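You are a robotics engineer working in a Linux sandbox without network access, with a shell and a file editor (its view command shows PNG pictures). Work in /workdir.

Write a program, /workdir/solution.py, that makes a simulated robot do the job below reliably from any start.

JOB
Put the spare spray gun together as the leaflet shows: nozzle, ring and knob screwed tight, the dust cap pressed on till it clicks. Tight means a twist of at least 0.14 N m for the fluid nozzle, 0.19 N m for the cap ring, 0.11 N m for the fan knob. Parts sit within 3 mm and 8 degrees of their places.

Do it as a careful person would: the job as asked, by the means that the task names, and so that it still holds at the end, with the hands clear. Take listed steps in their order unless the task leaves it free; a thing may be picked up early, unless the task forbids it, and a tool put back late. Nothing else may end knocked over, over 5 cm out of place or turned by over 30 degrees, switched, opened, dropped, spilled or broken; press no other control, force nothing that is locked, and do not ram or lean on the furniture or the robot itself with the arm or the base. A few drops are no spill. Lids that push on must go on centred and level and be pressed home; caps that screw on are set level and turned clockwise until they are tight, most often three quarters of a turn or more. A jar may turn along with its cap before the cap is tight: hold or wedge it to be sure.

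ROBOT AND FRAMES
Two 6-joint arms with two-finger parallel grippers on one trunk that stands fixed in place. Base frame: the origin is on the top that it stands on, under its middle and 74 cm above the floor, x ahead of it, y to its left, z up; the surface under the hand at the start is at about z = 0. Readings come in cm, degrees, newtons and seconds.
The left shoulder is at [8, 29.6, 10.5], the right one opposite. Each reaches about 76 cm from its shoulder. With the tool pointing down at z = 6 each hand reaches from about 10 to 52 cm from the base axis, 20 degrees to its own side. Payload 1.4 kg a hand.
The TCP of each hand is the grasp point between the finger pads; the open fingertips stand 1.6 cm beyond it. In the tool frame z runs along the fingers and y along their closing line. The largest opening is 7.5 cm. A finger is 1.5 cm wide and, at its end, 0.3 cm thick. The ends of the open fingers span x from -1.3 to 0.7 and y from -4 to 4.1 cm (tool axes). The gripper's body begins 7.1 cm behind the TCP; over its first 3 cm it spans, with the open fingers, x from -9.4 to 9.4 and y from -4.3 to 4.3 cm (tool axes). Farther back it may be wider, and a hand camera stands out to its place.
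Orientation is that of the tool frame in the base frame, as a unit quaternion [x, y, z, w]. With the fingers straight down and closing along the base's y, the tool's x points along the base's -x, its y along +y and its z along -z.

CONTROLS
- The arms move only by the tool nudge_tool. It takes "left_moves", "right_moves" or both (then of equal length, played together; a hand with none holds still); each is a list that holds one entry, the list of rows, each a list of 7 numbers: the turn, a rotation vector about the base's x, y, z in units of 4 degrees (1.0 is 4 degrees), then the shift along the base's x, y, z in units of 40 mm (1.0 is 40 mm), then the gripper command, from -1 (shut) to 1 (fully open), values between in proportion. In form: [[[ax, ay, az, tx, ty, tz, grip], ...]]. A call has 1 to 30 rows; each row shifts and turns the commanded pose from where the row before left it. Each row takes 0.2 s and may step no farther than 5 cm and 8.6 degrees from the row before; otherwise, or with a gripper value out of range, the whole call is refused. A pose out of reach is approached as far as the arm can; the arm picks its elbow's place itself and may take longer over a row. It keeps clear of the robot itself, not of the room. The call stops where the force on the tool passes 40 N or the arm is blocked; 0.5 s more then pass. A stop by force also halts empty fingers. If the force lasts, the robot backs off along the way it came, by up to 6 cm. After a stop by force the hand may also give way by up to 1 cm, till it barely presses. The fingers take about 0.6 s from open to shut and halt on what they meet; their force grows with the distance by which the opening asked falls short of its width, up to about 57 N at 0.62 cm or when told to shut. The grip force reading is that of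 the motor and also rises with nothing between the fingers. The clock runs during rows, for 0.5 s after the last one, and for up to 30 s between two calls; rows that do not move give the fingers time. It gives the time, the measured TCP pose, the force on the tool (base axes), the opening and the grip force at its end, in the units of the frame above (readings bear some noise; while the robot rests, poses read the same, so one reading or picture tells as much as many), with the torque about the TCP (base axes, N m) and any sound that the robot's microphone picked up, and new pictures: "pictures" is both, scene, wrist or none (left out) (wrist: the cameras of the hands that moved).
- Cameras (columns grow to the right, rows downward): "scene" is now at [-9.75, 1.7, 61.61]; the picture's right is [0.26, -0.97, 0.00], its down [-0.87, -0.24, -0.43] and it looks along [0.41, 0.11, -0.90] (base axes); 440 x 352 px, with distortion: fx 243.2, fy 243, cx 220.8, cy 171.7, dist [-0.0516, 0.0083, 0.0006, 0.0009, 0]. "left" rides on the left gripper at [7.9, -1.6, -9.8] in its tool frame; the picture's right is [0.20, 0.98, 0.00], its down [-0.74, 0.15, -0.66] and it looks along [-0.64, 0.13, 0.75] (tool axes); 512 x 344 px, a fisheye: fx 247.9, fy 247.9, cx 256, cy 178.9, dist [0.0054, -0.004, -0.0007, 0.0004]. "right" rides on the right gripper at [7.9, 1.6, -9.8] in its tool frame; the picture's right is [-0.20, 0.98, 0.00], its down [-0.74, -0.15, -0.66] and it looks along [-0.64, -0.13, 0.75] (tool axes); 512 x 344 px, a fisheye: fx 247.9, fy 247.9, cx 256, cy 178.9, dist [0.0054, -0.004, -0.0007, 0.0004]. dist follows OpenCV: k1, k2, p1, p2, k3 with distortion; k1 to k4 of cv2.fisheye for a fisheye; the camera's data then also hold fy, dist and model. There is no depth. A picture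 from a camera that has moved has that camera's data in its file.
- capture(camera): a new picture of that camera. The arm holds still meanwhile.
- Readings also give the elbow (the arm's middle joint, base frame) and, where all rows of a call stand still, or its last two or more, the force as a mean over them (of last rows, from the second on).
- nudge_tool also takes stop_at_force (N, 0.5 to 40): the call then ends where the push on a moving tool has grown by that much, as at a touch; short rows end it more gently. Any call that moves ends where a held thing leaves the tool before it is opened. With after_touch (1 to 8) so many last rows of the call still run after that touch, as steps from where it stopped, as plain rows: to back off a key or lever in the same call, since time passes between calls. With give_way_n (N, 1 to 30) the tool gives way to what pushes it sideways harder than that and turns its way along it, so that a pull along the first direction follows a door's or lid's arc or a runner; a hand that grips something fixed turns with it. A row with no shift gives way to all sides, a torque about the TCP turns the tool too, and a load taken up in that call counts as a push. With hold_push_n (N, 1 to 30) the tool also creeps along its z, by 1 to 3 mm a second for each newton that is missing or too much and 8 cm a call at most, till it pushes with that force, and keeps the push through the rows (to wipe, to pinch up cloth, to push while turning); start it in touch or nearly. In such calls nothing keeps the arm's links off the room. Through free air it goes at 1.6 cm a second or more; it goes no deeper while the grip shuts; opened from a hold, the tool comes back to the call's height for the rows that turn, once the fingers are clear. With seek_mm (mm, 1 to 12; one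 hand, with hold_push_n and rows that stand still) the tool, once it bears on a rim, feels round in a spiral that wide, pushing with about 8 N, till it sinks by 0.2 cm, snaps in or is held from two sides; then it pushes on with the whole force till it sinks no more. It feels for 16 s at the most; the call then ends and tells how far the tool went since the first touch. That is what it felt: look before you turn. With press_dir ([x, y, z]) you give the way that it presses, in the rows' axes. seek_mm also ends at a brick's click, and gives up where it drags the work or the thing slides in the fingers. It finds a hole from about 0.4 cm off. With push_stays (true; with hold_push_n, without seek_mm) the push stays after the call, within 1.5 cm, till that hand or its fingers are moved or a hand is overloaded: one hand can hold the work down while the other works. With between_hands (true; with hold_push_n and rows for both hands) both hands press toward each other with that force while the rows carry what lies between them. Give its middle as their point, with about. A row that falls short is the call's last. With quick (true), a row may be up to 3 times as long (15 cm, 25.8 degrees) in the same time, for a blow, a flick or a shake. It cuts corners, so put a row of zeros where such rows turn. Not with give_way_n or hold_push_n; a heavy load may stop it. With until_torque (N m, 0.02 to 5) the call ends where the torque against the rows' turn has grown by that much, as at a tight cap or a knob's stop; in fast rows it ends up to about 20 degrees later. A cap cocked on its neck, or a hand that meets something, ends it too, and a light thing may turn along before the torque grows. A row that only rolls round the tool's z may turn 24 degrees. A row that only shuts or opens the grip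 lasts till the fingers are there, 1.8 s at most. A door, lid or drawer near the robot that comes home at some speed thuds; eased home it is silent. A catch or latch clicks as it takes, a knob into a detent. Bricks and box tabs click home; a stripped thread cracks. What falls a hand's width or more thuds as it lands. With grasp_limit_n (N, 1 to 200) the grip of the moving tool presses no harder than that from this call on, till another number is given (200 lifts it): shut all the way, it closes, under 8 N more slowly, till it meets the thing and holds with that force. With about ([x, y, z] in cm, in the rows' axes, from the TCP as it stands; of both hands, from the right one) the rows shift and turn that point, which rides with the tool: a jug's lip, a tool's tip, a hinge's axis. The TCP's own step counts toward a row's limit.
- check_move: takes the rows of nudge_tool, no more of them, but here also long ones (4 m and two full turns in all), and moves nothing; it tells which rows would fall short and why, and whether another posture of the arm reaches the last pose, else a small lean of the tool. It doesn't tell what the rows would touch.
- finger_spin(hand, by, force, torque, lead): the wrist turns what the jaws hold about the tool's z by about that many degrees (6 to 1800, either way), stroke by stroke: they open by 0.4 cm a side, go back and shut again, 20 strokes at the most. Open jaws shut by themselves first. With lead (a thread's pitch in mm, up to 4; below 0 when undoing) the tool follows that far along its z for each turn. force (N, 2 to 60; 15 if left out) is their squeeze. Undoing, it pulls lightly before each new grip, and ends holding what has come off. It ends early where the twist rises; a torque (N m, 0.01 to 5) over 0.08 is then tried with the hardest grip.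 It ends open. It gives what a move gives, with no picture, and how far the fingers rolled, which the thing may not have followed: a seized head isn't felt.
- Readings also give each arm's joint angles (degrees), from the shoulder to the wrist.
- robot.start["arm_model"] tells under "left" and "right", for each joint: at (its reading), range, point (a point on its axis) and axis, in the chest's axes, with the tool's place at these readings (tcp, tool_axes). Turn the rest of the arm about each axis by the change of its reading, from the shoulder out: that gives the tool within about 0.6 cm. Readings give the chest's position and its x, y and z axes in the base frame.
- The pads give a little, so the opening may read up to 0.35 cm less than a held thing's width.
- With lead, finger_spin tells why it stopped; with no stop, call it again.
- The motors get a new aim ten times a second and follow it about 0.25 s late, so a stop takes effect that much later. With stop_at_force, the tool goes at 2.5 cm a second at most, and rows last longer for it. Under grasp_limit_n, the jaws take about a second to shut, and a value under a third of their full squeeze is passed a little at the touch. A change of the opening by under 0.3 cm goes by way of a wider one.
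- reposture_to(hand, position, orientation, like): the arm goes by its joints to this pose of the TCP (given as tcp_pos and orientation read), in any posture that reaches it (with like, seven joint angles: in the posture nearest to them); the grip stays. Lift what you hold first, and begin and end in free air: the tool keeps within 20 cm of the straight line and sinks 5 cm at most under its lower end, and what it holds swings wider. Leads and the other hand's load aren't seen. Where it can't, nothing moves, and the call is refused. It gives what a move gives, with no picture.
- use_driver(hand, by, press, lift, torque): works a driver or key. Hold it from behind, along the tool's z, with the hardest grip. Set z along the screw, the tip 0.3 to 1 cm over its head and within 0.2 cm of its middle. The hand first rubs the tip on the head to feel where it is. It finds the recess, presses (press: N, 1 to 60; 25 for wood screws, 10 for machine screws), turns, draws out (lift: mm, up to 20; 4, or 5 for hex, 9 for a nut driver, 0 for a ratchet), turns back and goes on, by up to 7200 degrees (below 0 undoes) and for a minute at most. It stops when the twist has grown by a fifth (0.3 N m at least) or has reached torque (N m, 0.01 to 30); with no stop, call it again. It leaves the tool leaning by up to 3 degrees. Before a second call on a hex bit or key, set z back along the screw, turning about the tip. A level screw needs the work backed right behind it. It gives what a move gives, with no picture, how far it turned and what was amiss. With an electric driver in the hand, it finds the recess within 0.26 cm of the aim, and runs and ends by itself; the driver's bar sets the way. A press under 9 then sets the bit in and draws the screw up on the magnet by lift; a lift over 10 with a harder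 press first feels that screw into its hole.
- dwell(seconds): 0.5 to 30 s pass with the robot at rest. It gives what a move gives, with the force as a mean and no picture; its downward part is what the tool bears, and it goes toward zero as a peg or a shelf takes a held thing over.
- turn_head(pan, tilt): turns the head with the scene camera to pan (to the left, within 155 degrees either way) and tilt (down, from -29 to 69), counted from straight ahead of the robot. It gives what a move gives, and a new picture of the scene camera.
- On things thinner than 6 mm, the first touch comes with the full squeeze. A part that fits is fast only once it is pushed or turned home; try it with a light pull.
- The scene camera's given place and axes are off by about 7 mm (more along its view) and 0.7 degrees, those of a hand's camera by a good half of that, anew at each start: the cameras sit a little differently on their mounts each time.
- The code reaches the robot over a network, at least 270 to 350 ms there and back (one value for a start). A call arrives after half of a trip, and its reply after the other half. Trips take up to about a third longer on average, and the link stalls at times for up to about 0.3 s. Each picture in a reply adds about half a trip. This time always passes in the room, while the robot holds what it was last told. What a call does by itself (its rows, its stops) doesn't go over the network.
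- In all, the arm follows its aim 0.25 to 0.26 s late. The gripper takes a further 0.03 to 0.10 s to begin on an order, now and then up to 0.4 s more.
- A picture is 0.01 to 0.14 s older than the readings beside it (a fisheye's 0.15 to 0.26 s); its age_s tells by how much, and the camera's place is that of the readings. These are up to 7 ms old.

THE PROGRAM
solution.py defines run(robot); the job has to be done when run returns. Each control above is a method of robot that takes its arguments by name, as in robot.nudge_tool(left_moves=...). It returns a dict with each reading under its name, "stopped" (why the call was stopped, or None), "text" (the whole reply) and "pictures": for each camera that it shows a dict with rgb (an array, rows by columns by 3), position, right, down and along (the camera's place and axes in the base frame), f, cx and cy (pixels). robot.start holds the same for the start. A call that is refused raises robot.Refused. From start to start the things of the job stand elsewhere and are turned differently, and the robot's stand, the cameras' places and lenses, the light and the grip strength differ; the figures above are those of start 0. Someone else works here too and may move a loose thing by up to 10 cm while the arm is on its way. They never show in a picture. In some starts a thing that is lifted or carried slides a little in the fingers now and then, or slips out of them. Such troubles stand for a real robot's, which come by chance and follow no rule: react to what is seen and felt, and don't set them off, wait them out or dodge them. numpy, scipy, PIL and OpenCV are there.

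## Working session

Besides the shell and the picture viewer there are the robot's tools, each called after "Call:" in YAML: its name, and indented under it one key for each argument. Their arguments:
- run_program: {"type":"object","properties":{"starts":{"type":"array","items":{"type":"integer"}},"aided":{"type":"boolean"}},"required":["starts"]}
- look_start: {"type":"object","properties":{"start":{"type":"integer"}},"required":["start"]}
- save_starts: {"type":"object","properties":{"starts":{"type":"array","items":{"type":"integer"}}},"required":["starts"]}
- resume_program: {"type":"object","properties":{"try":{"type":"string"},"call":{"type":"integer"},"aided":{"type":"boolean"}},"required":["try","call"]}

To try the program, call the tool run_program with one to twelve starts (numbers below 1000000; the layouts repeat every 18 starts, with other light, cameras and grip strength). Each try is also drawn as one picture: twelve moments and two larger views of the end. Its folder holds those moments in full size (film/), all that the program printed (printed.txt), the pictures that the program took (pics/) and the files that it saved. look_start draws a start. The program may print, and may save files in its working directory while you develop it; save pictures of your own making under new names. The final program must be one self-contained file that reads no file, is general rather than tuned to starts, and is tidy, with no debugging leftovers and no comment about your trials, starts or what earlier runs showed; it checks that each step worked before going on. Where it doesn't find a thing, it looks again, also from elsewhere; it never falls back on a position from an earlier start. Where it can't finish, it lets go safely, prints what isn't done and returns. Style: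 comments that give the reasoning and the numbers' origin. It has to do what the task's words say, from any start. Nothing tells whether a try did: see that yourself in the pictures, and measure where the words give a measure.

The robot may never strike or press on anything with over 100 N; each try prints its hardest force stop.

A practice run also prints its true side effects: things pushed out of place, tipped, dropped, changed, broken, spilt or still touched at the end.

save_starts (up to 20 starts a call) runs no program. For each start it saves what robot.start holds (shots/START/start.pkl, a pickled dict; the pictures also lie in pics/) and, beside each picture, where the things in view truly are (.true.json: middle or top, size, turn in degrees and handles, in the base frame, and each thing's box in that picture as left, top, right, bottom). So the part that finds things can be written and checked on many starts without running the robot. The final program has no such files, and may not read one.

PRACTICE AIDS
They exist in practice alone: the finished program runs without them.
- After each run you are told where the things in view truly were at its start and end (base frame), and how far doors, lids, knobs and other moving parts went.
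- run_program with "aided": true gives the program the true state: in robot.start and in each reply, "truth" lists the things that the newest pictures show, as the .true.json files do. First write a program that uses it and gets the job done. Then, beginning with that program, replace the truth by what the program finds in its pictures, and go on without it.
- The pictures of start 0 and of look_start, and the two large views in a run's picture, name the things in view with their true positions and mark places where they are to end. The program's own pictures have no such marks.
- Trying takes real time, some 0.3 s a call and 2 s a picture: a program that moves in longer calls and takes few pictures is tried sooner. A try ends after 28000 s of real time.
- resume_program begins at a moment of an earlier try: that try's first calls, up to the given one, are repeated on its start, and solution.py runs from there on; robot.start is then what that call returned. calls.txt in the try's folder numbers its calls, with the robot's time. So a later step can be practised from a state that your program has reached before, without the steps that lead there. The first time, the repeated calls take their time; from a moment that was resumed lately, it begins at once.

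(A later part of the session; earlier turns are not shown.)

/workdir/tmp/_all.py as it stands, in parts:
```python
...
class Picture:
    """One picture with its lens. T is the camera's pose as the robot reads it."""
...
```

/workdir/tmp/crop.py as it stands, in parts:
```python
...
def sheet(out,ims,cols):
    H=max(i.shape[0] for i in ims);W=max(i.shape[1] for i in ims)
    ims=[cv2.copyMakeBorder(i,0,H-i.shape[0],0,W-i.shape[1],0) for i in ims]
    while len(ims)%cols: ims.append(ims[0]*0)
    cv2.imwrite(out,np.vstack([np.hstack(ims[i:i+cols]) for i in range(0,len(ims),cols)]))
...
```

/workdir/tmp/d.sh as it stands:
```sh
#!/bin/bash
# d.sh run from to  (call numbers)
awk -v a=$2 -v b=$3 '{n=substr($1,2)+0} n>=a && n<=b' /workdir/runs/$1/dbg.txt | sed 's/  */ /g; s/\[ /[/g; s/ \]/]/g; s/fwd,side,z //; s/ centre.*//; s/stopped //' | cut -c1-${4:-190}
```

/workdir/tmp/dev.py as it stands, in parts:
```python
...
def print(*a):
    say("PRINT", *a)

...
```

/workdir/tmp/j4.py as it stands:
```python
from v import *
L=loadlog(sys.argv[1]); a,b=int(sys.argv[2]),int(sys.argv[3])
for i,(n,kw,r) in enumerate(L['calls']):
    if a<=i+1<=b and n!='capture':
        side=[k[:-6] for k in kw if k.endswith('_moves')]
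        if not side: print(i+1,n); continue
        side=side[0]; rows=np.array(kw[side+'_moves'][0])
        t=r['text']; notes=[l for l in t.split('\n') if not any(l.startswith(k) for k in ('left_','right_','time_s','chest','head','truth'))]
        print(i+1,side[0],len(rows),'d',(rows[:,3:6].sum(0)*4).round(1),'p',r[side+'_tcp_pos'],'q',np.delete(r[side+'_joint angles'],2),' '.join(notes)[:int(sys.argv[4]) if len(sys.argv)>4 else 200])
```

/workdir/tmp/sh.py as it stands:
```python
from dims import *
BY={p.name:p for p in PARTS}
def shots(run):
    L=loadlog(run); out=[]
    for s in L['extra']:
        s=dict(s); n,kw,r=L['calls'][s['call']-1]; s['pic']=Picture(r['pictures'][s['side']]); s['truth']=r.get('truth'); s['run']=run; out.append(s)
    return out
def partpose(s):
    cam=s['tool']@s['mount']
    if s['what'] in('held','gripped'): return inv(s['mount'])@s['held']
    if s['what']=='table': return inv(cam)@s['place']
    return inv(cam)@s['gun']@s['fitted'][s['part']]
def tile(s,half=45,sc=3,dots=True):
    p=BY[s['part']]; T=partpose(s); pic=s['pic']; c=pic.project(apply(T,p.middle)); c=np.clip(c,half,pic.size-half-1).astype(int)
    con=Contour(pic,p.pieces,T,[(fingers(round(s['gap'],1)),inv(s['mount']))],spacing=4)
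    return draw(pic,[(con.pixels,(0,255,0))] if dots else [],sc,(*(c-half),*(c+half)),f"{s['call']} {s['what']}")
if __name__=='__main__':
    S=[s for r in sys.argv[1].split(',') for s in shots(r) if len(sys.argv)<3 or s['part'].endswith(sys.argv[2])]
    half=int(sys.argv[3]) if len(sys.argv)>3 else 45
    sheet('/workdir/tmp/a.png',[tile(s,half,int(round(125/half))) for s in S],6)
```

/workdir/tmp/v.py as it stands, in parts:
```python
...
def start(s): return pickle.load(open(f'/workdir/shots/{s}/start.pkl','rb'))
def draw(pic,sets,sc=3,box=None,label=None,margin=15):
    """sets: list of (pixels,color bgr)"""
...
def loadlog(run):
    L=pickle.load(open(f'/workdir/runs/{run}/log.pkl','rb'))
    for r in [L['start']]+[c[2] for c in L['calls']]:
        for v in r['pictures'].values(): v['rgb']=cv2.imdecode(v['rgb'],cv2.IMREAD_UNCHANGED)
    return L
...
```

Call:
run_program:
  starts: [1,2,3,4,5,7,8,10,11,14,15,17]
  aided: true

```text
start 1: the program ran to its end; ended at 1452 s after 601 calls; force stops 0; side effects: none; picture: runs/022_start1/film.png
truly, at the start (base frame, cm): air baffle middle [29.5, 30.0, 2.2], turned -59.0 degrees; nozzle seal middle [32.8, 24.7, 2.0], turned -59.0 degrees; air cap middle [27.6, -23.4, 1.8], turned -117.0 degrees; fluid nozzle middle [21.2, 32.0, 1.1], turned 136.0 degrees; cap ring middle [41.8, 4.2, 1.4], turned -16.0 degrees; dust cap middle [11.6, -11.5, 1.7], turned 149.0 degrees; fan knob middle [44.7, 22.4, 1.1], turned -168.0 degrees; peg board middle [31.1, 27.4, 1.2], turned -59.0 degrees; leaflet middle [61.0, 13.1, 13.3], turned -87.0 degrees; sealed lacquer tin middle [70.5, -44.0, 3.9], turned -130.0 degrees
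truly, at the end (base frame, cm): cap ring middle [30.5, 9.0, 15.4], turned 41.0 degrees; dust cap middle [30.5, 9.0, 18.6], turned 167.0 degrees; fan knob middle [30.5, 2.4, 13.1], turned 159.0 degrees; peg board middle [33.4, 25.6, 1.2], turned -65.0 degrees; leaflet middle [61.0, 13.1, 13.3], turned -87.0 degrees
time 1452.2 calls 601

start 2: the program ran to its end; ended at 1502 s after 552 calls; force stops 0; side effects: none; picture: runs/022_start2/film.png
truly, at the start (base frame, cm): air baffle middle [26.6, 21.1, 2.2], turned -90.0 degrees; nozzle seal middle [26.6, 14.9, 2.0], turned -90.0 degrees; air cap middle [20.2, 6.2, 1.8], turned 96.0 degrees; fluid nozzle middle [40.3, 1.3, 1.1], turned 143.0 degrees; cap ring middle [35.7, -15.1, 1.4], turned -46.0 degrees; dust cap middle [42.0, -33.6, 1.7], turned 75.0 degrees; fan knob middle [40.2, 11.3, 1.1], turned -102.0 degrees; peg board middle [26.6, 18.1, 1.2], turned -90.0 degrees; leaflet middle [61.2, -6.1, 13.3], turned -104.0 degrees; sealed lacquer tin middle [70.5, -49.0, 3.9], turned -130.0 degrees; painted swatch middle [71.5, 56.0, 0.9], turned -65.0 degrees
truly, at the end (base frame, cm): air baffle middle [30.5, 4.0, 15.6], turned -93.0 degrees; nozzle seal middle [78.8, 32.3, 0.2], turned -110.0 degrees; air cap middle [20.2, 6.2, 1.8], turned 96.0 degrees; fluid nozzle middle [40.3, 1.3, 1.1], turned 143.0 degrees; cap ring middle [35.7, -15.1, 1.4], turned -46.0 degrees; dust cap middle [42.0, -33.6, 1.7], turned 75.0 degrees; fan knob middle [40.2, 11.3, 1.1], turned -102.0 degrees; peg board middle [26.6, 18.1, 1.2], turned -90.0 degrees
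time 1501.6 calls 552

start 3: the program ran to its end; ended at 2580 s after 940 calls; force stops 0; side effects: none; picture: runs/022_start3/film.png
truly, at the start (base frame, cm): air baffle middle [12.3, -2.6, 2.2], turned -29.0 degrees; nozzle seal middle [17.8, -5.6, 2.0], turned -29.0 degrees; air cap middle [32.7, -5.4, 1.8], turned -88.0 degrees; fluid nozzle middle [10.7, 5.4, 1.1], turned 166.0 degrees; cap ring middle [23.9, -31.1, 1.4], turned -168.0 degrees; dust cap middle [36.9, -29.8, 1.7], turned -42.0 degrees; fan knob middle [39.6, -24.7, 1.1], turned 21.0 degrees; painted swatch middle [21.6, 51.3, 0.9], turned -20.0 degrees; leaflet middle [51.6, 1.2, 13.3], turned -41.0 degrees; peg board middle [15.0, -4.1, 1.2], turned -29.0 degrees
truly, at the end (base frame, cm): cap ring middle [29.3, -14.5, 15.4], turned -86.0 degrees; dust cap middle [29.3, -14.5, 18.6], turned -119.0 degrees; fan knob middle [32.6, -17.1, 13.1], turned -11.0 degrees; painted swatch middle [21.6, 51.3, 0.9], turned -20.0 degrees; leaflet middle [51.6, 1.2, 13.3], turned -41.0 degrees
time 2580.2 calls 940

start 4: the program ran to its end; ended at 978 s after 339 calls; force stops 0; side effects: none; picture: runs/022_start4/film.png
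truly, at the start (base frame, cm): air baffle middle [32.2, 31.1, 2.2], turned -89.0 degrees; nozzle seal middle [32.2, 24.9, 2.0], turned -89.0 degrees; air cap middle [12.6, 0.4, 1.8], turned 71.0 degrees; fluid nozzle middle [40.9, 20.9, 1.1], turned 35.0 degrees; cap ring middle [25.8, -16.6, 1.4], turned 174.0 degrees; dust cap middle [40.9, 8.1, 1.7], turned -42.0 degrees; fan knob middle [40.4, -20.3, 1.1], turned -112.0 degrees; peg board middle [32.2, 28.1, 1.2], turned -89.0 degrees; leaflet middle [58.0, -6.8, 13.3], turned -84.0 degrees; sealed lacquer tin middle [70.5, -49.0, 3.9], turned -130.0 degrees; painted swatch middle [71.5, 56.0, 0.9], turned -65.0 degrees
truly, at the end (base frame, cm): air baffle middle [30.6, 4.0, 15.6], turned 125.0 degrees; nozzle seal middle [30.5, 4.0, 16.2], turned -121.0 degrees; air cap middle [12.6, 0.4, 1.8], turned 71.0 degrees; fluid nozzle middle [13.0, 25.5, 1.1], turned -21.0 degrees; cap ring middle [25.8, -16.6, 1.4], turned 174.0 degrees; dust cap middle [40.9, 8.1, 1.7], turned -42.0 degrees; fan knob middle [40.4, -20.3, 1.1], turned -112.0 degrees; peg board middle [32.3, 28.2, 1.2], turned -90.0 degrees
time 977.3 calls 339

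start 5: the program ran to its end; ended at 163 s after 75 calls; force stops 0; side effects: none; picture: runs/022_start5/film.png
truly, at the start (base frame, cm): air baffle middle [20.1, 42.3, 2.2], turned -62.0 degrees; nozzle seal middle [23.0, 36.8, 2.0], turned -62.0 degrees; air cap middle [21.2, 9.9, 1.8], turned 95.0 degrees; fluid nozzle middle [34.0, 31.3, 1.1], turned 8.0 degrees; cap ring middle [31.7, 6.7, 1.4], turned -112.0 degrees; dust cap middle [55.2, -1.7, 1.7], turned -13.0 degrees; fan knob middle [18.7, 17.6, 1.1], turned 83.0 degrees; leaflet middle [57.2, 27.8, 13.3], turned -76.0 degrees; peg board middle [21.5, 39.7, 1.2], turned -62.0 degrees; sealed lacquer tin middle [70.5, -34.0, 3.9], turned -130.0 degrees
truly, at the end (base frame, cm): air baffle middle [11.9, 39.5, 0.4], turned -102.0 degrees; air cap middle [21.2, 9.9, 1.8], turned 95.0 degrees; fluid nozzle middle [34.0, 31.3, 1.1], turned 8.0 degrees; cap ring middle [31.7, 6.7, 1.4], turned -112.0 degrees; dust cap middle [55.2, -1.7, 1.7], turned -13.0 degrees; fan knob middle [18.7, 17.6, 1.1], turned 83.0 degrees; peg board middle [21.5, 39.7, 1.2], turned -62.0 degrees; leaflet middle [57.2, 27.8, 13.3], turned -76.0 degrees
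time 162.3 calls 75

start 7: the program ran to its end; ended at 154 s after 65 calls; force stops 0; side effects: gun baffle is still touched; picture: runs/022_start7/film.png
truly, at the start (base frame, cm): air baffle middle [26.2, 27.3, 2.2], turned -81.0 degrees; nozzle seal middle [27.1, 21.2, 2.0], turned -81.0 degrees; air cap middle [42.2, -31.4, 1.8], turned -123.0 degrees; fluid nozzle middle [38.1, 12.1, 1.1], turned -83.0 degrees; cap ring middle [23.7, -19.7, 1.4], turned 97.0 degrees; dust cap middle [15.4, -8.4, 1.7], turned 4.0 degrees; fan knob middle [31.1, -29.7, 1.1], turned 82.0 degrees; peg board middle [26.6, 24.3, 1.2], turned -81.0 degrees; leaflet middle [54.1, 5.8, 13.3], turned -87.0 degrees; sealed lacquer tin middle [65.5, -49.0, 3.9], turned -130.0 degrees; painted swatch middle [66.5, 56.0, 0.9], turned -65.0 degrees
truly, at the end (base frame, cm): air baffle middle [21.8, 28.3, 5.4], turned -138.0 degrees; nozzle seal middle [27.1, 21.1, 2.0], turned -81.0 degrees; air cap middle [42.2, -31.4, 1.8], turned -123.0 degrees; fluid nozzle middle [38.1, 12.1, 1.1], turned -83.0 degrees; cap ring middle [23.7, -19.7, 1.4], turned 97.0 degrees; dust cap middle [15.4, -8.4, 1.7], turned 4.0 degrees; fan knob middle [31.1, -29.7, 1.1], turned 82.0 degrees; peg board middle [26.6, 24.2, 1.2], turned -81.0 degrees; leaflet middle [54.1, 5.8, 13.3], turned -87.0 degrees
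time 153.7 calls 65

start 8: the program ran to its end; ended at 164 s after 78 calls; force stops 0; side effects: none; picture: runs/022_start8/film.png
truly, at the start (base frame, cm): air baffle middle [21.7, 29.1, 2.2], turned -71.0 degrees; nozzle seal middle [23.7, 23.2, 2.0], turned -71.0 degrees; air cap middle [38.1, 6.9, 1.8], turned 170.0 degrees; fluid nozzle middle [11.2, 12.0, 1.1], turned 57.0 degrees; cap ring middle [33.8, -15.4, 1.4], turned 92.0 degrees; dust cap middle [11.5, -3.8, 1.7], turned 8.0 degrees; fan knob middle [24.7, -13.9, 1.1], turned -108.0 degrees; peg board middle [22.7, 26.3, 1.2], turned -71.0 degrees; leaflet middle [56.7, 2.4, 13.3], turned -93.0 degrees; sealed lacquer tin middle [65.5, -49.0, 3.9], turned -130.0 degrees; painted swatch middle [66.5, 56.0, 0.9], turned -65.0 degrees
truly, at the end (base frame, cm): air baffle middle [14.8, 26.9, 0.4], turned -71.0 degrees; nozzle seal middle [23.7, 23.2, 2.0], turned -71.0 degrees; air cap middle [38.1, 6.9, 1.8], turned 170.0 degrees; fluid nozzle middle [11.2, 12.0, 1.1], turned 57.0 degrees; cap ring middle [33.8, -15.4, 1.4], turned 92.0 degrees; dust cap middle [11.5, -3.8, 1.7], turned 8.0 degrees; fan knob middle [24.7, -13.9, 1.1], turned -108.0 degrees; peg board middle [22.7, 26.3, 1.2], turned -71.0 degrees
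time 163.4 calls 78

start 10: the program ran to its end; ended at 148 s after 67 calls; force stops 0; side effects: gun baffle is still touched; picture: runs/022_start10/film.png
truly, at the start (base frame, cm): air baffle middle [16.5, 4.4, 2.2], turned -81.0 degrees; air cap middle [26.0, -29.0, 1.8], turned 40.0 degrees; fluid nozzle middle [35.0, -25.4, 1.1], turned -128.0 degrees; cap ring middle [37.7, -7.0, 1.4], turned 74.0 degrees; dust cap middle [50.1, -23.6, 1.7], turned -51.0 degrees; fan knob middle [30.1, -1.3, 1.1], turned -44.0 degrees; painted swatch middle [21.6, 51.3, 0.9], turned -20.0 degrees; leaflet middle [54.4, 0.4, 13.3], turned -51.0 degrees; peg board middle [17.0, 1.4, 1.2], turned -81.0 degrees
truly, at the end (base frame, cm): air baffle middle [24.0, 1.4, 4.0], turned 148.0 degrees; nozzle seal middle [17.5, -1.8, 2.0], turned -81.0 degrees; air cap middle [26.0, -29.0, 1.8], turned 40.0 degrees; fluid nozzle middle [35.0, -25.4, 1.1], turned -128.0 degrees; cap ring middle [37.7, -7.0, 1.4], turned 74.0 degrees; dust cap middle [50.1, -23.6, 1.7], turned -51.0 degrees; fan knob middle [30.1, -1.3, 1.1], turned -44.0 degrees; peg board middle [17.0, 1.4, 1.2], turned -81.0 degrees; leaflet middle [54.4, 0.4, 13.3], turned -51.0 degrees; painted swatch middle [21.6, 51.3, 0.9], turned -20.0 degrees
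time 147.7 calls 67

start 11: the program ran to its end; ended at 2221 s after 622 calls; force stops 0; side effects: none; picture: runs/022_start11/film.png
truly, at the start (base frame, cm): air baffle middle [33.5, 18.1, 2.2], turned -83.0 degrees; nozzle seal middle [34.2, 12.0, 2.0], turned -83.0 degrees; air cap middle [14.7, 7.0, 1.8], turned -77.0 degrees; fluid nozzle middle [17.5, -5.9, 1.1], turned 20.0 degrees; cap ring middle [27.4, -21.5, 1.4], turned 104.0 degrees; fan knob middle [16.6, -23.2, 1.1], turned 137.0 degrees; peg board middle [33.9, 15.2, 1.2], turned -83.0 degrees; leaflet middle [56.5, 7.9, 13.3], turned -94.0 degrees; sealed lacquer tin middle [65.5, -49.0, 3.9], turned -130.0 degrees; painted swatch middle [66.5, 56.0, 0.9], turned -65.0 degrees
truly, at the end (base frame, cm): air baffle middle [25.6, 4.0, 15.6], turned -120.0 degrees; nozzle seal middle [25.5, 4.0, 16.2], turned -103.0 degrees; air cap middle [14.7, 7.0, 1.8], turned -77.0 degrees; fluid nozzle middle [30.7, -20.4, 1.0], turned -81.0 degrees; cap ring middle [27.2, -21.7, 1.4], turned 103.0 degrees; dust cap middle [16.4, -37.1, 1.7], turned -129.0 degrees; fan knob middle [16.6, -23.2, 1.1], turned 137.0 degrees; peg board middle [33.9, 15.2, 1.2], turned -83.0 degrees; leaflet middle [56.5, 7.9, 13.3], turned -94.0 degrees
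time 2220.6 calls 622

start 14: the program ran to its end; ended at 1256 s after 508 calls; force stops 0; side effects: none; picture: runs/022_start14/film.png
truly, at the start (base frame, cm): air baffle middle [21.2, 38.1, 2.2], turned -122.0 degrees; air cap middle [31.8, -24.9, 1.8], turned -149.0 degrees; fluid nozzle middle [21.6, 2.9, 1.1], turned 97.0 degrees; cap ring middle [14.7, -4.7, 1.4], turned 160.0 degrees; dust cap middle [33.9, 7.8, 1.7], turned 91.0 degrees; fan knob middle [28.5, 28.4, 1.1], turned -122.0 degrees; leaflet middle [53.5, 22.7, 13.3], turned -88.0 degrees; peg board middle [19.6, 35.6, 1.2], turned -122.0 degrees; sealed lacquer tin middle [65.5, -39.0, 3.9], turned -130.0 degrees
truly, at the end (base frame, cm): cap ring middle [25.5, 14.0, 15.4], turned -168.0 degrees; dust cap middle [25.5, 14.0, 18.6], turned 39.0 degrees; fan knob middle [25.5, 7.4, 13.1], turned 86.0 degrees; peg board middle [19.5, 35.6, 1.2], turned -122.0 degrees; leaflet middle [53.5, 22.7, 13.3], turned -88.0 degrees
time 1256.2 calls 508

start 15: the program ran to its end; ended at 1390 s after 559 calls; force stops 0; side effects: none; picture: runs/022_start15/film.png
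truly, at the start (base frame, cm): air baffle middle [16.9, 21.7, 2.2], turned -66.0 degrees; nozzle seal middle [19.4, 16.0, 2.0], turned -66.0 degrees; air cap middle [27.3, -13.9, 1.8], turned -136.0 degrees; fluid nozzle middle [37.2, 34.5, 1.1], turned 14.0 degrees; cap ring middle [28.7, -26.6, 1.4], turned -143.0 degrees; dust cap middle [18.9, 3.1, 1.7], turned 70.0 degrees; fan knob middle [36.3, -12.6, 1.1], turned -99.0 degrees; peg board middle [18.1, 18.9, 1.2], turned -66.0 degrees; leaflet middle [56.6, -3.9, 13.3], turned -92.0 degrees; sealed lacquer tin middle [65.5, -49.0, 3.9], turned -130.0 degrees; painted swatch middle [66.5, 56.0, 0.9], turned -65.0 degrees
truly, at the end (base frame, cm): air cap middle [25.5, 4.0, 17.8], turned -89.0 degrees; cap ring middle [25.5, 4.0, 15.4], turned -83.0 degrees; dust cap middle [25.5, 4.0, 18.6], turned 147.0 degrees; fan knob middle [25.5, -2.6, 13.1], turned -44.0 degrees; peg board middle [18.1, 18.9, 1.2], turned -66.0 degrees
time 1389.8 calls 559

start 17: the program ran to its end; ended at 146 s after 67 calls; force stops 0; side effects: gun baffle is still touched; picture: runs/022_start17/film.png
truly, at the start (base frame, cm): air baffle middle [14.4, -6.9, 2.2], turned -69.0 degrees; nozzle seal middle [16.6, -12.7, 2.0], turned -69.0 degrees; fluid nozzle middle [48.0, -14.3, 1.1], turned -151.0 degrees; cap ring middle [43.6, -34.7, 1.4], turned -113.0 degrees; dust cap middle [52.1, -35.9, 1.7], turned 129.0 degrees; fan knob middle [35.0, -32.5, 1.1], turned 115.0 degrees; painted swatch middle [28.6, 44.2, 0.9], turned -20.0 degrees; peg board middle [15.5, -9.7, 1.2], turned -69.0 degrees; leaflet middle [60.3, 0.2, 13.3], turned -51.0 degrees
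truly, at the end (base frame, cm): air baffle middle [22.5, -2.9, 3.6], turned -56.0 degrees; nozzle seal middle [16.6, -12.7, 2.0], turned -69.0 degrees; air cap middle [46.6, -47.8, 1.8], turned -100.0 degrees; fluid nozzle middle [48.0, -14.3, 1.1], turned -151.0 degrees; cap ring middle [43.6, -34.7, 1.4], turned -113.0 degrees; dust cap middle [52.1, -35.9, 1.7], turned 129.0 degrees; peg board middle [15.5, -9.8, 1.2], turned -69.0 degrees; painted swatch middle [28.6, 44.2, 0.9], turned -20.0 degrees; leaflet middle [60.3, 0.2, 13.3], turned -51.0 degrees
time 145.8 calls 67
```

```bash
cd /workdir; tail -22 runs/022_start5/dbg.txt | cut -c1-170; for s in 7 8 10 17; do grep -A1 "^[a-zA-Z]*Error" runs/022_start$s/dbg.txt | head -1; done; for s in 1 2 3 4 11 14 15; do echo "== $s"; grep -h "PRINT\|Traceback" runs/022_start$s/dbg.txt | grep -v "TEST\|slipped" | sed 's/^\[\([0-9]*\) [0-9]*s\] PRINT /\1 /' | awk '{n=$1; $1=""; if($0!=p) printf "%s%s;", n,$0; else printf "+"; p=$0}'; echo; done
```

```text
[59 131s] search air baffle
[61 134s]   found [10.91 39.95  0.57] foot 0.97 lean 180 yaw 180 0.87 TRUE [11.9, 39.5, 0.4] foot 0.0 yaw -102.0 tilt 180
[61 134s] examine air baffle
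[61 134s] PRINT the air baffle is not where it seemed to lie
[62 137s] search air baffle
[64 139s]   found [10.9  39.91  0.55] foot 0.95 lean 180 yaw -180 0.86 TRUE [11.9, 39.5, 0.4] foot 0.0 yaw -102.0 tilt 180
[64 139s] examine air baffle
[64 139s] PRINT the air baffle is not where it seemed to lie
[65 142s] search air baffle
[67 144s]   found [10.88 39.93  0.58] foot 0.98 lean 180 yaw -180 0.87 TRUE [11.9, 39.5, 0.4] foot 0.0 yaw -102.0 tilt 180
[67 144s] examine air baffle
[67 144s] PRINT the air baffle is not where it seemed to lie
[68 148s] search air baffle
[70 150s]   found [10.87 39.97  0.56] foot 0.96 lean 180 yaw -180 0.84 TRUE [11.9, 39.5, 0.4] foot 0.0 yaw -102.0 tilt 180
[70 150s] examine air baffle
[70 150s] PRINT the air baffle is not where it seemed to lie
[71 153s] search air baffle
[73 155s]   found [10.88 39.94  0.57] foot 0.17 lean 0 yaw 0 0.87 TRUE [11.9, 39.5, 0.4] foot 0.0 yaw -102.0 tilt 180
[73 155s] examine air baffle
[73 155s] PRINT the air baffle is not where it seemed to lie
[75 162s] PRINT not done: air baffle, nozzle seal, fluid nozzle, air cap, cap ring, dust cap, fan knob
[75 162s] end
== 1
41 the air baffle is on;79 the fingers closed to 2.8 cm on the nozzle seal;82 something holds the left hand back;100 the fingers closed to 4.3 cm on the nozzle seal;103 something holds the left hand back;121 the fingers closed to 1.4 cm on the nozzle seal;161 the nozzle seal is on;326 the fluid nozzle is on;354 the air cap is on;382 the left arm fell short;430 the cap ring is on;504 the dust cap is on;600 the fan knob is on;601 the gun is put together;
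== 2
44 the air baffle is on;104 the nozzle seal was not found;134 the nozzle seal is not where it seemed to lie;+194 the nozzle seal was not found;+++++375 the nozzle seal is not where it seemed to lie;410 the nozzle seal was not found;++++552 not done: nozzle seal, fluid nozzle, air cap, cap ring, dust cap, fan knob;
== 3
69 the air baffle is on;97 the nozzle seal is on;240 the fluid nozzle is on;265 the air cap is on;338 the cap ring is on;399 the dust cap is on;429 the fan knob is not on the gun;462 the fan knob was not found;++++++++++++++940 not done: fan knob;
== 4
117 the air baffle is on;145 the nozzle seal is on;183 the fluid nozzle is not where it seemed to lie;++++++++++++++339 not done: fluid nozzle, air cap, cap ring, dust cap, fan knob;
== 11
63 the air baffle is on;94 the nozzle seal is on;142 the fluid nozzle seems to lie where no hand can grip it;177 the fluid nozzle was not found;+++++++++++++622 not done: fluid nozzle, air cap, cap ring, dust cap, fan knob;
== 14
85 the air baffle is on;110 the nozzle seal is on;119 something holds the left hand off its goal;121 something holds the left hand back;200 the fluid nozzle is on;266 the air cap is on;341 the cap ring is on;385 the dust cap is on;507 the fan knob is on;508 the gun is put together;
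== 15
39 the air baffle is on;62 the nozzle seal is on;192 the fluid nozzle is on;194 the air cap is not where it was seen;257 the air cap is on;414 the cap ring is on;455 the dust cap is on;558 the fan knob is on;559 the gun is put together;
```

```bash
cd /workdir; for s in 7 10 17; do grep -A40 Traceback runs/022_start$s/dbg.txt | tail -9 | cut -c1-150; done | head -24; tmp/d.sh 022_start3 400 432 200 | grep -v "plan.* 0\.[0-9][0-9]* .*foot 0.00"; tmp/d.sh 022_start14 110 125 200;  tmp/d.sh 022_start1 372 386 200
```

```text
[401 892s] look 0.92 [40.07 -24.36 0.92] foot -0.19 lean 0 yaw 0 TRUE [39.6, -24.7, 1.1] foot 0.0 yaw 21.0 tilt 0
[403 894s] look 0.95 [40.08 -24.31 0.97] foot -0.13 lean 0 yaw -0 TRUE [39.6, -24.7, 1.1] foot 0.0 yaw 21.0 tilt 0
[405 896s] look 0.81 [40.07 -24.16 1.09] foot -0.02 lean 0 yaw 0 TRUE [39.6, -24.7, 1.1] foot 0.0 yaw 21.0 tilt 0
[409 903s] shut 2.26 30 F [3.2 0.1 0.1]
[412 907s] load True change [0. -0.05 0.01 0.4 0.05 0.01] 2.26 TRUE [39.7, -24.7, 6.0] foot 4.9 yaw 21.0 tilt 1
[414 911s] load True change [0. -0.04 -0. 0.1 0. 0.01] [0.01 0.19 15.17] lean [0.52 0.] yaw 7 F [0.8 -0.3 -1.1] gap 2.26 TRUE [34.1, -18.9, 16.4] foot 15.3 yaw 74.0 tilt 1
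[416 913s] load True change [0.01 -0.09 -0.06 -0.06 -0.01 -0.] [-0.14 -0.2 13.6] lean [-0.2 0.31] yaw 6 F [3.9 0.7 1.5] gap 2.26 TRUE [33.6, -19.1, 14.9] foot 13.8 yaw 73.0 tilt 1
[418 917s] from [0.01 0.04 13.61] lean [-0.68 -0.27] yaw 6 F [2.5 -0.1 0.7] gap 2.26
[419 919s] sink [-0.1 -0.05 13.] lean [-0.24 -0.47] yaw 7 F [2. 1.6 3.] gap 2.26
[420 920s] sink [-0.08 -0.06 12.98] lean [-0.85 -1.06] yaw 7 F [1.3 0.2 6.3] gap 2.26
[421 927s] star [-0.13 0.05 12.97] lean [-0.79 -1.18] yaw 7 F [-3. -2.4 1.6] gap 2.26
[425 931s] sits fan knob None TRUE [32.6, -17.1, 13.1] foot 12.0 yaw -11.0 tilt 180
[427 937s] sits fan knob None TRUE [32.6, -17.1, 13.1] foot 12.0 yaw -11.0 tilt 180
[429 943s] sits fan knob None TRUE [32.6, -17.1, 13.1] foot 12.0 yaw -11.0 tilt 180
[429 943s] PRINT the fan knob is not on the gun
[430 945s] search fan knob
[110 239s] sits nozzle seal [0.01 0.03 16.32] foot 16.12 lean 0 yaw -147 TRUE [25.6, 14.0, 16.2] foot 16.0 yaw 92.0 tilt 0
[110 239s] PRINT the nozzle seal is on
[110 239s] plan fluid nozzle 0.16 left heading 19 pitch 40 [22.11 2.66 1.09] foot -0.02 lean 0 yaw -11
[110 239s] take fluid nozzle
[112 247s] look 0.75 [21.96 2.73 1.2] foot 0.09 lean 0 yaw 35 TRUE [21.6, 2.9, 1.1] foot 0.0 yaw 97.0 tilt 0
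[114 250s] look 0.73 [22.11 2.68 1.21] foot 0.10 lean 0 yaw 36 TRUE [21.6, 2.9, 1.1] foot 0.0 yaw 97.0 tilt 0
[116 252s] look 0.52 [22.09 2.73 1.15] foot 0.04 lean 0 yaw 34 TRUE [21.6, 2.9, 1.1] foot 0.0 yaw 97.0 tilt 0
[119 257s] PRINT something holds the left hand off its goal
[121 260s] PRINT something holds the left hand back
[121 260s] plan fluid nozzle 0.17 left heading 6 pitch 45 [22.11 2.68 1.21] foot 0.10 lean 0 yaw 36
[121 260s] take fluid nozzle
[123 263s] look 0.81 [21.9 2.57 1.21] foot 0.11 lean 0 yaw 37 TRUE [21.6, 2.9, 1.1] foot 0.0 yaw 97.0 tilt 0
[125 265s] look 0.52 [21.91 2.59 1.22] foot 0.12 lean 0 yaw 36 TRUE [21.6, 2.9, 1.1] foot 0.0 yaw 97.0 tilt 0
[372 825s] horns 0.2 gun y 90 TRUE [30.5, 9.0, 17.8] foot 16.0 yaw -91.0 tilt 1
[372 825s] load True change [0. 0.02 -0. -0.22 0.08 -0.01] [0.01 -0.07 17.8] lean [-0.57 0.26] yaw 60 F [3. -0.9 1.4] gap 4.67 TRUE [30.4, 9.0, 19.1] foot 17.7 yaw 41.0 tilt 1
[372 825s] from [0.01 -0.07 17.8] lean [-0.57 0.26] yaw 60 F [3. -0.9 1.4] gap 4.67
[373 827s] sink [-0.06 0.04 17.18] lean [0.03 -0.21] yaw 60 F [2.8 -1.1 2.7] gap 4.67
[374 829s] sink [-0.03 -0.03 16.4] lean [-0.06 0.09] yaw 60 F [2.3 -1.1 0.7] gap 4.67
[375 831s] sink [-0.03 -0. 15.64] lean [0.07 -0.04] yaw 60 F [0.7 -2.1 1.5] gap 4.67
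[376 833s] sink [0.04 0.01 14.9] lean [0.11 -0.04] yaw 60 F [1.5 -1.1 1.9] gap 4.67
[377 835s] sink [0.04 -0.04 14.54] lean [-0.93 0.07] yaw 60 F [2.6 -1.3 4.6] gap 4.67
[381 840s] horns -0.2 gun y 90 TRUE [30.5, 9.0, 17.8] foot 16.0 yaw -91.0 tilt 1
[381 840s] sits cap ring [0.02 -0.02 15.92] foot 14.51 lean 0 yaw 60 TRUE [30.5, 9.0, 15.9] foot 14.5 yaw 41.0 tilt 0
[382 844s] screwed cap ring [0. 0. 15.92] foot 14.51 lean 0 yaw 60 TRUE [30.5, 9.0, 15.9] foot 14.5 yaw 41.0 tilt 0
[382 844s] PRINT the left arm fell short
[386 850s] horns -0.6 gun y 90 TRUE [30.5, 9.0, 17.8] foot 16.0 yaw -91.0 tilt 1
```

```bash
cd /workdir; tail -5 runs/022_start7/dbg.txt | cut -c1-200;  tail -4 runs/022_start10/dbg.txt | cut -c1-200; cd tmp; python j4.py 022_start14 111 122 150;  python j4.py 022_start1 382 383 420; python j4.py 022_start3 417 424 100; cat > k12.py <<'E'
from sh import *
tiles=[]
for run,cs in (('022_start3',(416,425,427)),('022_start14',(114,116,123))):
    L=loadlog(run)
    for c in cs:
        r=L['calls'][c-1][2]
        for k,v in r['pictures'].items(): tiles.append(draw(Picture(v),[],1,(0,0,*Picture(v).size.astype(int)),str(c)))
sheet('a.png',tiles,3)
E
python k12.py
```

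```text
[63 150s] PRINT there is no spot to put the air baffle down
[64 152s] put down air baffle
[64 152s] PRINT there is no spot to put the air baffle down
[65 154s] PRINT not done: air baffle, nozzle seal, fluid nozzle, air cap, cap ring, dust cap, fan knob
[65 154s] end
[66 146s] put down air baffle
[66 146s] PRINT there is no spot to put the air baffle down
[67 148s] PRINT not done: air baffle, nozzle seal, fluid nozzle, air cap, cap ring, dust cap, fan knob
[67 148s] end
111 l 27 d [ -4.8 -11.1 -14.1] p [21.05, 3.0, 7.29] q [ 73.3  10.1 107.4  64.8 127.7  90.1] left joints allow a turn about the tool's z of: [220.0, -20.0]
113 l 5 d [ 0.2  0.2 -2.4] p [21.09, 3.36, 4.36] q [ 73.2   5.1 120.3  46.4 127.3  73.3] left joints allow a turn about the tool's z of: [200.0, -40.0]
115 l 4 d [ 0.1 -0.  -3.1] p [21.53, 3.34, 2.57] q [ 73.    7.  123.1  41.3 128.6  73.5] left joints allow a turn about the tool's z of: [200.0, -40.0]
117 l 2 d [-0.5 -0.2 -0.9] p [21.5, 3.31, 2.5] q [ 73.1   7.1 123.1  41.3 128.4  73.5] left joints allow a turn about the tool's z of: [200.0, -40.0]
118 l 2 d [-0.4 -0.1 -0.7] p [21.6, 3.36, 2.39] q [ 73.3   7.8 122.9  41.5 129.4  74. ] left joints allow a turn about the tool's z of: [200.0, -40.0]
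119 l 2 d [-0.6 -0.3 -0.6] p [21.49, 3.34, 2.27] q [ 73.4   8.4 122.2  42.5 129.2  74.9] left joints allow a turn about the tool's z of: [200.0, -40.0]
120 l 3 d [0. 0. 0.] p [21.49, 3.34, 2.27] q [ 73.4   8.4 122.2  42.5 129.2  74.9] left joints allow a turn about the tool's z of: [200.0, -40.0]
121 l 6 d [ 0.3 -0.2  2.9] p [20.51, 3.19, 2.64] q [ 72.4   8.3 119.9  46.1 123.9  74.7] left joints allow a turn about the tool's z of: [200.0, -40.0]
122 l 5 d [ 0.6 -0.1  4.7] p [20.7, 2.76, 6.27] q [ 75.1   4.  117.4  50.2 129.3  75.4] left joints allow a turn about the tool's z of: [210.0, -40.0]
382 l 16 d [-0.6 -0.5  0.1] p [29.72, 9.94, 23.8] q [ 43.8   5.7  71.8  87.3 108.4  52.1] left hand out of reach, approached as far as the arm can: row 12 (row 12: joint 4 at its end (1 is at the shoulder); short by 0.4 cm and 2.0 degrees) left joints allow a turn about the tool's z of: [10.0, -60.0]
383 l 3 d [0. 0. 0.] p [29.72, 9.94, 23.8] q [ 43.8   5.7  71.8  87.3 108.4  52.1] left joints allow a turn about the tool's z of: [10.0, -60.0]
417 r 2 d [ 0.2  0.1 -0. ] p [33.6, -19.07, 16.03] q [19.4  6.8 88.3 79.2 97.6 49.6] right joints allow a turn about the tool's z of: [60.0, -180.0]
418 r 2 d [0.1 0.  0. ] p [33.71, -19.03, 16.02] q [19.4  6.7 88.3 78.8 97.6 49.6] right joints allow a turn about the tool's z of: [60.0, -180.0]
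419 r 5 d [-0.1 -0.2 -0.7] p [33.58, -19.11, 15.42] q [19.1  6.4 90.2 77.4 97.  48.9] right joints allow a turn about the tool's z of: [70.0, -180.0]
420 r 5 d [ 0.  -0.1 -0.6] p [33.55, -19.09, 15.38] q [19.2  5.5 91.3 76.4 97.1 48.9] right joints allow a turn about the tool's z of: [70.0, -180.0]
421 r 28 d [0.  0.4 0. ] p [33.55, -18.98, 15.37] q [19.3  5.5 91.2 76.3 96.9 48.7] right joints allow a turn about the tool's z of: [70.0, -180.0]
422 r 1 d [-0.2 -0.1  0.7] p [33.54, -19.08, 15.41] q [19.1  5.2 91.5 76.  96.8 48.3] right joints allow a turn about the tool's z of: [70.0, -180.0]
423 r 2 d [0. 0. 0.] p [33.48, -19.04, 15.41] q [19.2  5.2 91.5 76.2 96.8 48.4] right joints allow a turn about the tool's z of: [70.0, -180.0]
424 r 4 d [ 0.  -0.1  2.2] p [33.44, -19.14, 17.75] q [19.   5.6 85.7 81.2 96.8 48.3] right joints allow a turn about the tool's z of: [70.0, -180.0]
```

View /workdir/tmp/a.png

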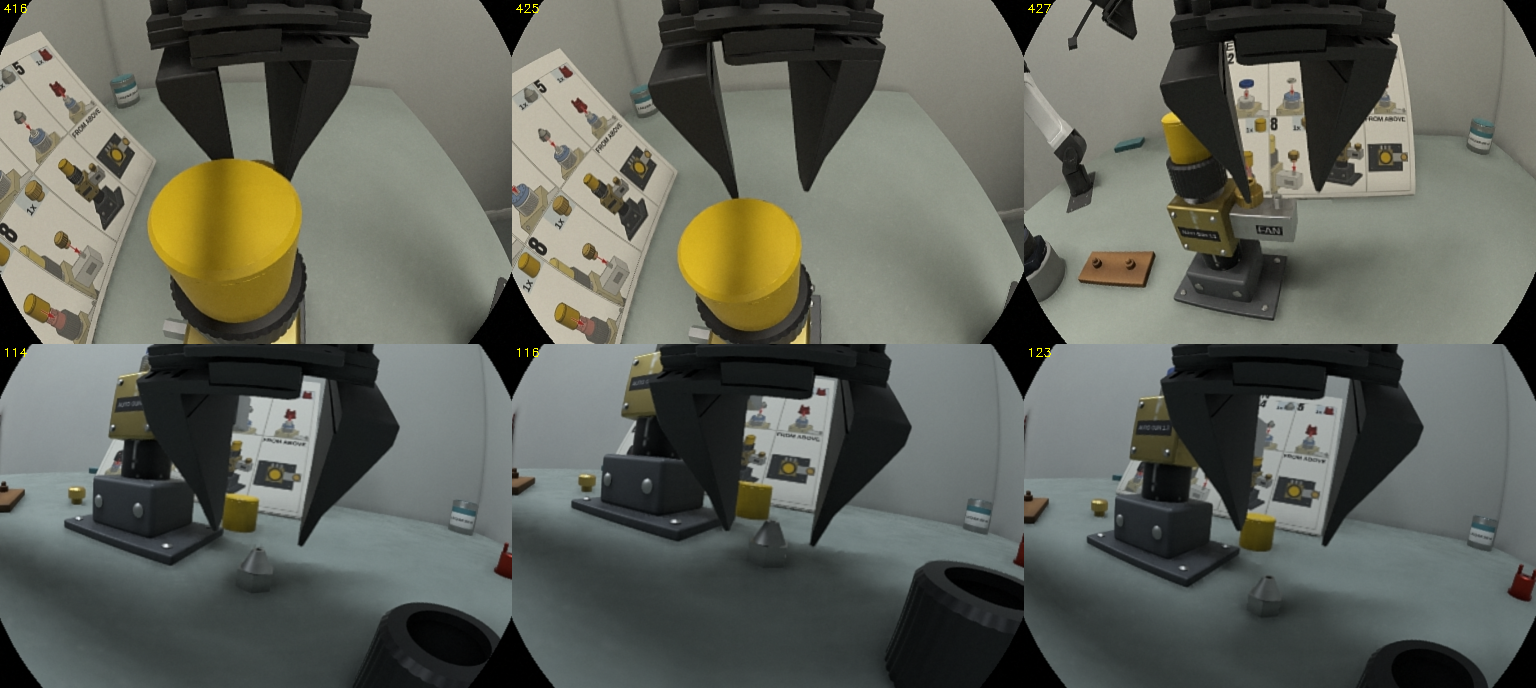

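```bash
cd /workdir; sed -n 10,66p src/e_kin.py; cd tmp; python - <<'E'
from v import *
st=start(1); print([ (j['range']) for j in st['arm_model']['left']['joints']] if 'joints' in st['arm_model']['left'] else st['arm_model']['left'].keys())
E
./d.sh 022_start7 28 50 170 | head -20; ./d.sh 022_start4 28 117 150 | grep -v "plan.* 0\.[0-9][0-9]* .*foot 0.00" | head -50
```

```text
class Chain:
    """One arm's six joints (degrees), for many postures at once."""

    JOINTS = [0, 1, 3, 4, 5, 6]     # the third entry of the robot's lists is no joint

    def __init__(self, start, side):
        model = start["arm_model"][side]
        chest = pose(start["chest position"], np.array(start["chest axes"], float).T)
        self.at = np.array(model["at"], float)[self.JOINTS]
        self.low, self.high = np.array(model["range"], float)[self.JOINTS].T
        # Near the fifth joint's ends the wrist is straight, and rows no longer tell its other two joints where to go.
        self.low[4], self.high[4] = self.low[4] + 18, self.high[4] - 18
        self.points = apply(chest, model["point"])[self.JOINTS]
        self.axes = unit(np.array(model["axis"], float)[self.JOINTS] @ chest[:3, :3].T)
        u, _, v = np.linalg.svd(np.array(model["tool_axes"], float).T)
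        self.tool = chest @ pose(model["tcp"], u @ v)
        self.base = self.points[0] * (1, 1, 0)
        self.cross = np.cross(np.eye(3)[None], self.axes[:, None])

    def forward(self, q):
        """Tool poses, and each joint's point and axis."""
        a = np.radians(np.atleast_2d(q) - self.at)[..., None, None]
        turns = np.eye(3) + np.sin(a) * self.cross + (1 - np.cos(a)) * (self.cross @ self.cross)
        R, t = np.tile(np.eye(3), (len(a), 1, 1)), np.zeros((len(a), 3))
        points, axes = [], []
        for i, (point, axis) in enumerate(zip(self.points, self.axes)):
            points.append(R @ point + t)
            axes.append(R @ axis)
            R = R @ turns[:, i]
            t = points[-1] - R @ point
        T = np.tile(np.eye(4), (len(a), 1, 1))
        T[:, :3, :3], T[:, :3, 3] = R, t
        return T @ self.tool, np.stack(points, 1), np.stack(axes, 1)

    def jacobian(self, q):
        """The tool's shift (cm) and turn (degrees) for a degree of each joint."""
        T, points, axes = self.forward(q)
        return T, np.concatenate([np.radians(np.cross(axes, T[:, None, :3, 3] - points)), axes], 2).transpose(0, 2, 1)

    def inverse(self, poses, seed=None):
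        """Postures for these tool poses, and whether each was reached; the joints' ends are not heeded."""
        poses = np.asarray(poses).reshape(-1, 4, 4)
        if seed is None:
            q = np.tile(vec(0, 25, 80, 60, 90, 0), (len(poses), 1))
            wrist = poses[:, :3] @ vec(-4.4, 0, -16.5, 1)
            out = bearing((wrist - self.base).T)
            q[:, 0] = self.at[0] + self.axes[0, 2] * (out - bearing(self.points[4] - self.base))
            q[:, 5] = np.sign(self.axes[5] @ self.tool[:3, 2]) * wrap(out + 90 - bearing(poses[:, :2, 1].T))
        else:
            q = np.broadcast_to(seed, (len(poses), 6)).astype(float)
        for _ in range(25):
            error, J = self.miss(poses, q, 0.3)
            if np.abs(error).max() < 1e-3:
                break
            Jt = J.transpose(0, 2, 1)
            step = np.linalg.solve(Jt @ J + 1e-4 * np.eye(6), Jt @ error[..., None])[..., 0]
            q = q + step * np.minimum(1, 25 / (np.abs(step).max(1, keepdims=True) + 1e-9))
dict_keys(['at', 'range', 'point', 'axis', 'slides', 'tcp', 'tool_axes'])
[28 62s] search air baffle
[30 69s] found [22.72 28.44 0.44] foot 0.84 lean 180 yaw -180 0.67 TRUE [21.4, 28.3, 0.9] foot -0.2 yaw -136.0 tilt 162
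[30 69s] examine air baffle
[37 94s] lies [22.51 28.22 0.86] foot 1.26 lean 180 yaw -0 0.7 TRUE [21.4, 28.3, 0.9] foot -0.2 yaw -136.0 tilt 162
[37 94s] plan air baffle 9.9e-05 left heading -6 pitch -25 [22.51 28.22 0.86] foot 1.26 lean 180 yaw -0
[37 94s] take air baffle
[39 105s] look 0.87 [22.5 28.21 0.73] foot 1.13 lean 180 yaw -0 TRUE [21.4, 28.3, 0.9] foot -0.2 yaw -136.0 tilt 162
[41 108s] look 0.88 [22.5 28.19 0.78] foot 1.18 lean 180 yaw -0 TRUE [21.4, 28.3, 0.9] foot -0.2 yaw -136.0 tilt 162
[43 110s] look 0.80 [22.56 28.23 0.84] foot 1.24 lean 180 yaw -0 TRUE [21.4, 28.3, 0.9] foot -0.2 yaw -136.0 tilt 162
[44 114s] shut 3.36 20 F [1.8 1.4 3.3]
[47 117s] load True change [-0.03 -0.02 -0.04 0.11 -0.85 -0.] 3.36 TRUE [21.7, 28.3, 5.3] foot 4.2 yaw -138.0 tilt 161
[47 117s] put down air baffle
[47 117s] PRINT there is no spot to put the air baffle down
[48 119s] put down air baffle
[48 119s] PRINT there is no spot to put the air baffle down
[49 121s] put down air baffle
[49 121s] PRINT there is no spot to put the air baffle down
[50 123s] put down air baffle
[50 123s] PRINT there is no spot to put the air baffle down
[28 64s] PRINT the air baffle slipped out of the fingers
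[29 66s] search air baffle
[31 70s] found [29.07 38.89 0.36] foot -0.04 lean 0 yaw -0 0.9 TRUE [29.4, 38.8, 0.4] foot 0.0 yaw 132.0 tilt 180
[31 70s] examine air baffle
[37 90s] lies [29.06 38.9 0.42] foot 0.82 lean 180 yaw -180 1.0 TRUE [29.4, 38.8, 0.4] foot 0.0 yaw 132.0 tilt 180
[37 90s] plan air baffle 0.00063 left heading 26 pitch 40 [29.06 38.9 0.42] foot 0.82 lean 180 yaw -180
[37 90s] take air baffle
[39 101s] look 1.00 [29.01 38.99 0.48] foot 0.88 lean 179 yaw 180 TRUE [29.4, 38.8, 0.4] foot 0.0 yaw 132.0 tilt 180
[41 103s] look 0.99 [28.94 38.98 0.56] foot 0.96 lean 179 yaw 180 TRUE [29.4, 38.8, 0.4] foot 0.0 yaw 132.0 tilt 180
[43 106s] look 0.82 [28.88 39.02 0.58] foot 0.98 lean 179 yaw 180 TRUE [29.4, 38.8, 0.4] foot 0.0 yaw 132.0 tilt 180
[47 114s] shut 3.32 20 F [-6.6 -4.1 11.2]
[50 117s] load True change [0.04 0.01 -0. 0.42 0.59 0.] 3.32 TRUE [30.0, 39.1, 4.0] foot 3.6 yaw 132.0 tilt 180
[50 117s] put down air baffle
[50 117s] plan air baffle 0.00023 right heading 19 pitch 40 [16. 12. 1.75] foot 1.75 lean 90 yaw 109
[50 117s] plan air baffle 8.6e-07 left heading 23 pitch -25 [20. 36. 1.75] foot 1.75 lean 90 yaw 113
[50 117s] plan air baffle 7.4e-07 left heading -43 pitch -25 [20. 24. 1.75] foot 1.75 lean 90 yaw 47
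[50 117s] plan air baffle 0.0004 left heading 93 pitch 40 [44. 32. 1.75] foot 1.75 lean 90 yaw -177
[50 117s] plan air baffle 1.1e-05 left heading 22 pitch -30 [32. 16. 1.75] foot 1.75 lean 90 yaw -68
[55 136s] at [44. 32. 1.75] foot 1.75 lean 90 yaw -177
[55 136s] examine air baffle
[61 152s] lies [43.89 32.13 1.78] foot 1.78 lean 90 yaw 94 0.97 TRUE [44.5, 32.3, 1.8] foot -0.2 yaw -177.0 tilt 90
[61 152s] plan air baffle 0.0004 left heading 93 pitch 40 [43.89 32.13 1.78] foot 1.78 lean 90 yaw 94
[61 152s] take air baffle
[63 164s] look 0.97 [43.64 32.56 1.9] foot 1.90 lean 90 yaw 94 TRUE [44.5, 32.3, 1.8] foot -0.2 yaw -177.0 tilt 90
[65 166s] look 0.98 [43.71 32.5 1.97] foot 1.97 lean 90 yaw 94 TRUE [44.5, 32.3, 1.8] foot -0.2 yaw -177.0 tilt 90
[67 168s] look 0.53 [43.67 32.53 1.93] foot 1.93 lean 90 yaw 94 TRUE [44.5, 32.3, 1.8] foot -0.2 yaw -177.0 tilt 90
[71 176s] shut 3.37 20 F [-1.5 1.1 -0.2]
[74 180s] load True change [0.02 -0.03 -0.05 -0.01 -0.91 -0.] 3.37 TRUE [44.5, 32.3, 6.2] foot 4.1 yaw -178.0 tilt 90
[74 180s] put down air baffle
[79 198s] at [44. 32. 0.4] foot 0.00 lean 0 yaw -97
[79 198s] examine air baffle
[86 217s] lies [44.1 31.95 0.49] foot 0.09 lean 0 yaw -0 1.0 TRUE [44.7, 31.8, 0.4] foot 0.0 yaw 161.0 tilt 0
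[86 217s] plan air baffle 0.92 left heading -12 pitch 30 [44.1 31.95 0.49] foot 0.09 lean 0 yaw -0
[86 217s] take air baffle
[88 227s] look 1.00 [44.39 31.86 0.53] foot 0.13 lean 0 yaw -0 TRUE [44.7, 31.8, 0.4] foot 0.0 yaw 161.0 tilt 0
[90 230s] look 0.99 [44.4 31.91 0.46] foot 0.06 lean 0 yaw -0 TRUE [44.7, 31.8, 0.4] foot 0.0 yaw 161.0 tilt 0
[92 232s] look 0.99 [44.41 31.98 0.49] foot 0.09 lean 0 yaw -0 TRUE [44.7, 31.8, 0.4] foot 0.0 yaw 161.0 tilt 0
[96 240s] shut 3.37 20 F [-1.7 0.5 6.1]
[99 244s] load True change [0.02 0.02 0.02 0.08 0.34 0.] 3.37 TRUE [44.7, 32.3, 3.1] foot 2.6 yaw 160.0 tilt 2
[101 249s] load True change [-0.02 0.01 0.03 0.09 0.42 0.] [-0.1 -0.16 20.69] lean [0.13 -0.07] yaw -35 F [-1. 3.3 -2.6] gap 3.37 TRUE [30.3, 4.0, 21.
[103 251s] load True change [-0.04 0.01 0.02 0.04 0. -0.] [-0.12 -0.01 18.54] lean [0.54 0.03] yaw -35 F [0.9 -2.9 2.2] gap 3.37 TRUE [30.5, 4.0, 18.8
[107 256s] load True change [0.02 0. -0. -0.04 -0.03 -0.] [0.16 -0.11 17.69] lean [-0.29 0.12] yaw -34 F [2.7 -2.5 1.9] gap 3.37 TRUE [30.6, 3.8, 18.0
[108 258s] from [-0. -0.07 17.62] lean [-0.22 0.03] yaw -34 F [3.5 -3.1 3.3] gap 3.37
[109 260s] sink [0.07 0.01 17.23] lean [-0.58 -0.] yaw -35 F [1.8 -2.1 3.9] gap 3.37
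[110 262s] sink [-0.02 0. 16.54] lean [-0.02 0.14] yaw -34 F [2.3 -1.8 0.9] gap 3.37
[111 264s] sink [-0.03 0.01 15.97] lean [-0.14 -0.08] yaw -35 F [2.6 -1.9 1.7] gap 3.37
[112 265s] sink [-0.03 -0.03 15.33] lean [-0.02 0.12] yaw -34 F [1.5 -1.9 1.8] gap 3.37
[113 267s] sink [-0.02 0.07 15.32] lean [-0.38 -0.28] yaw -35 F [1.5 -0.6 4.] gap 3.37
[117 272s] sits air baffle [-0.01 0.02 15.65] foot 15.25 lean 1 yaw -35 TRUE [30.5, 4.0, 15.6] foot 15.2 yaw 125.0 tilt 0
[117 272s] PRINT the air baffle is on
```

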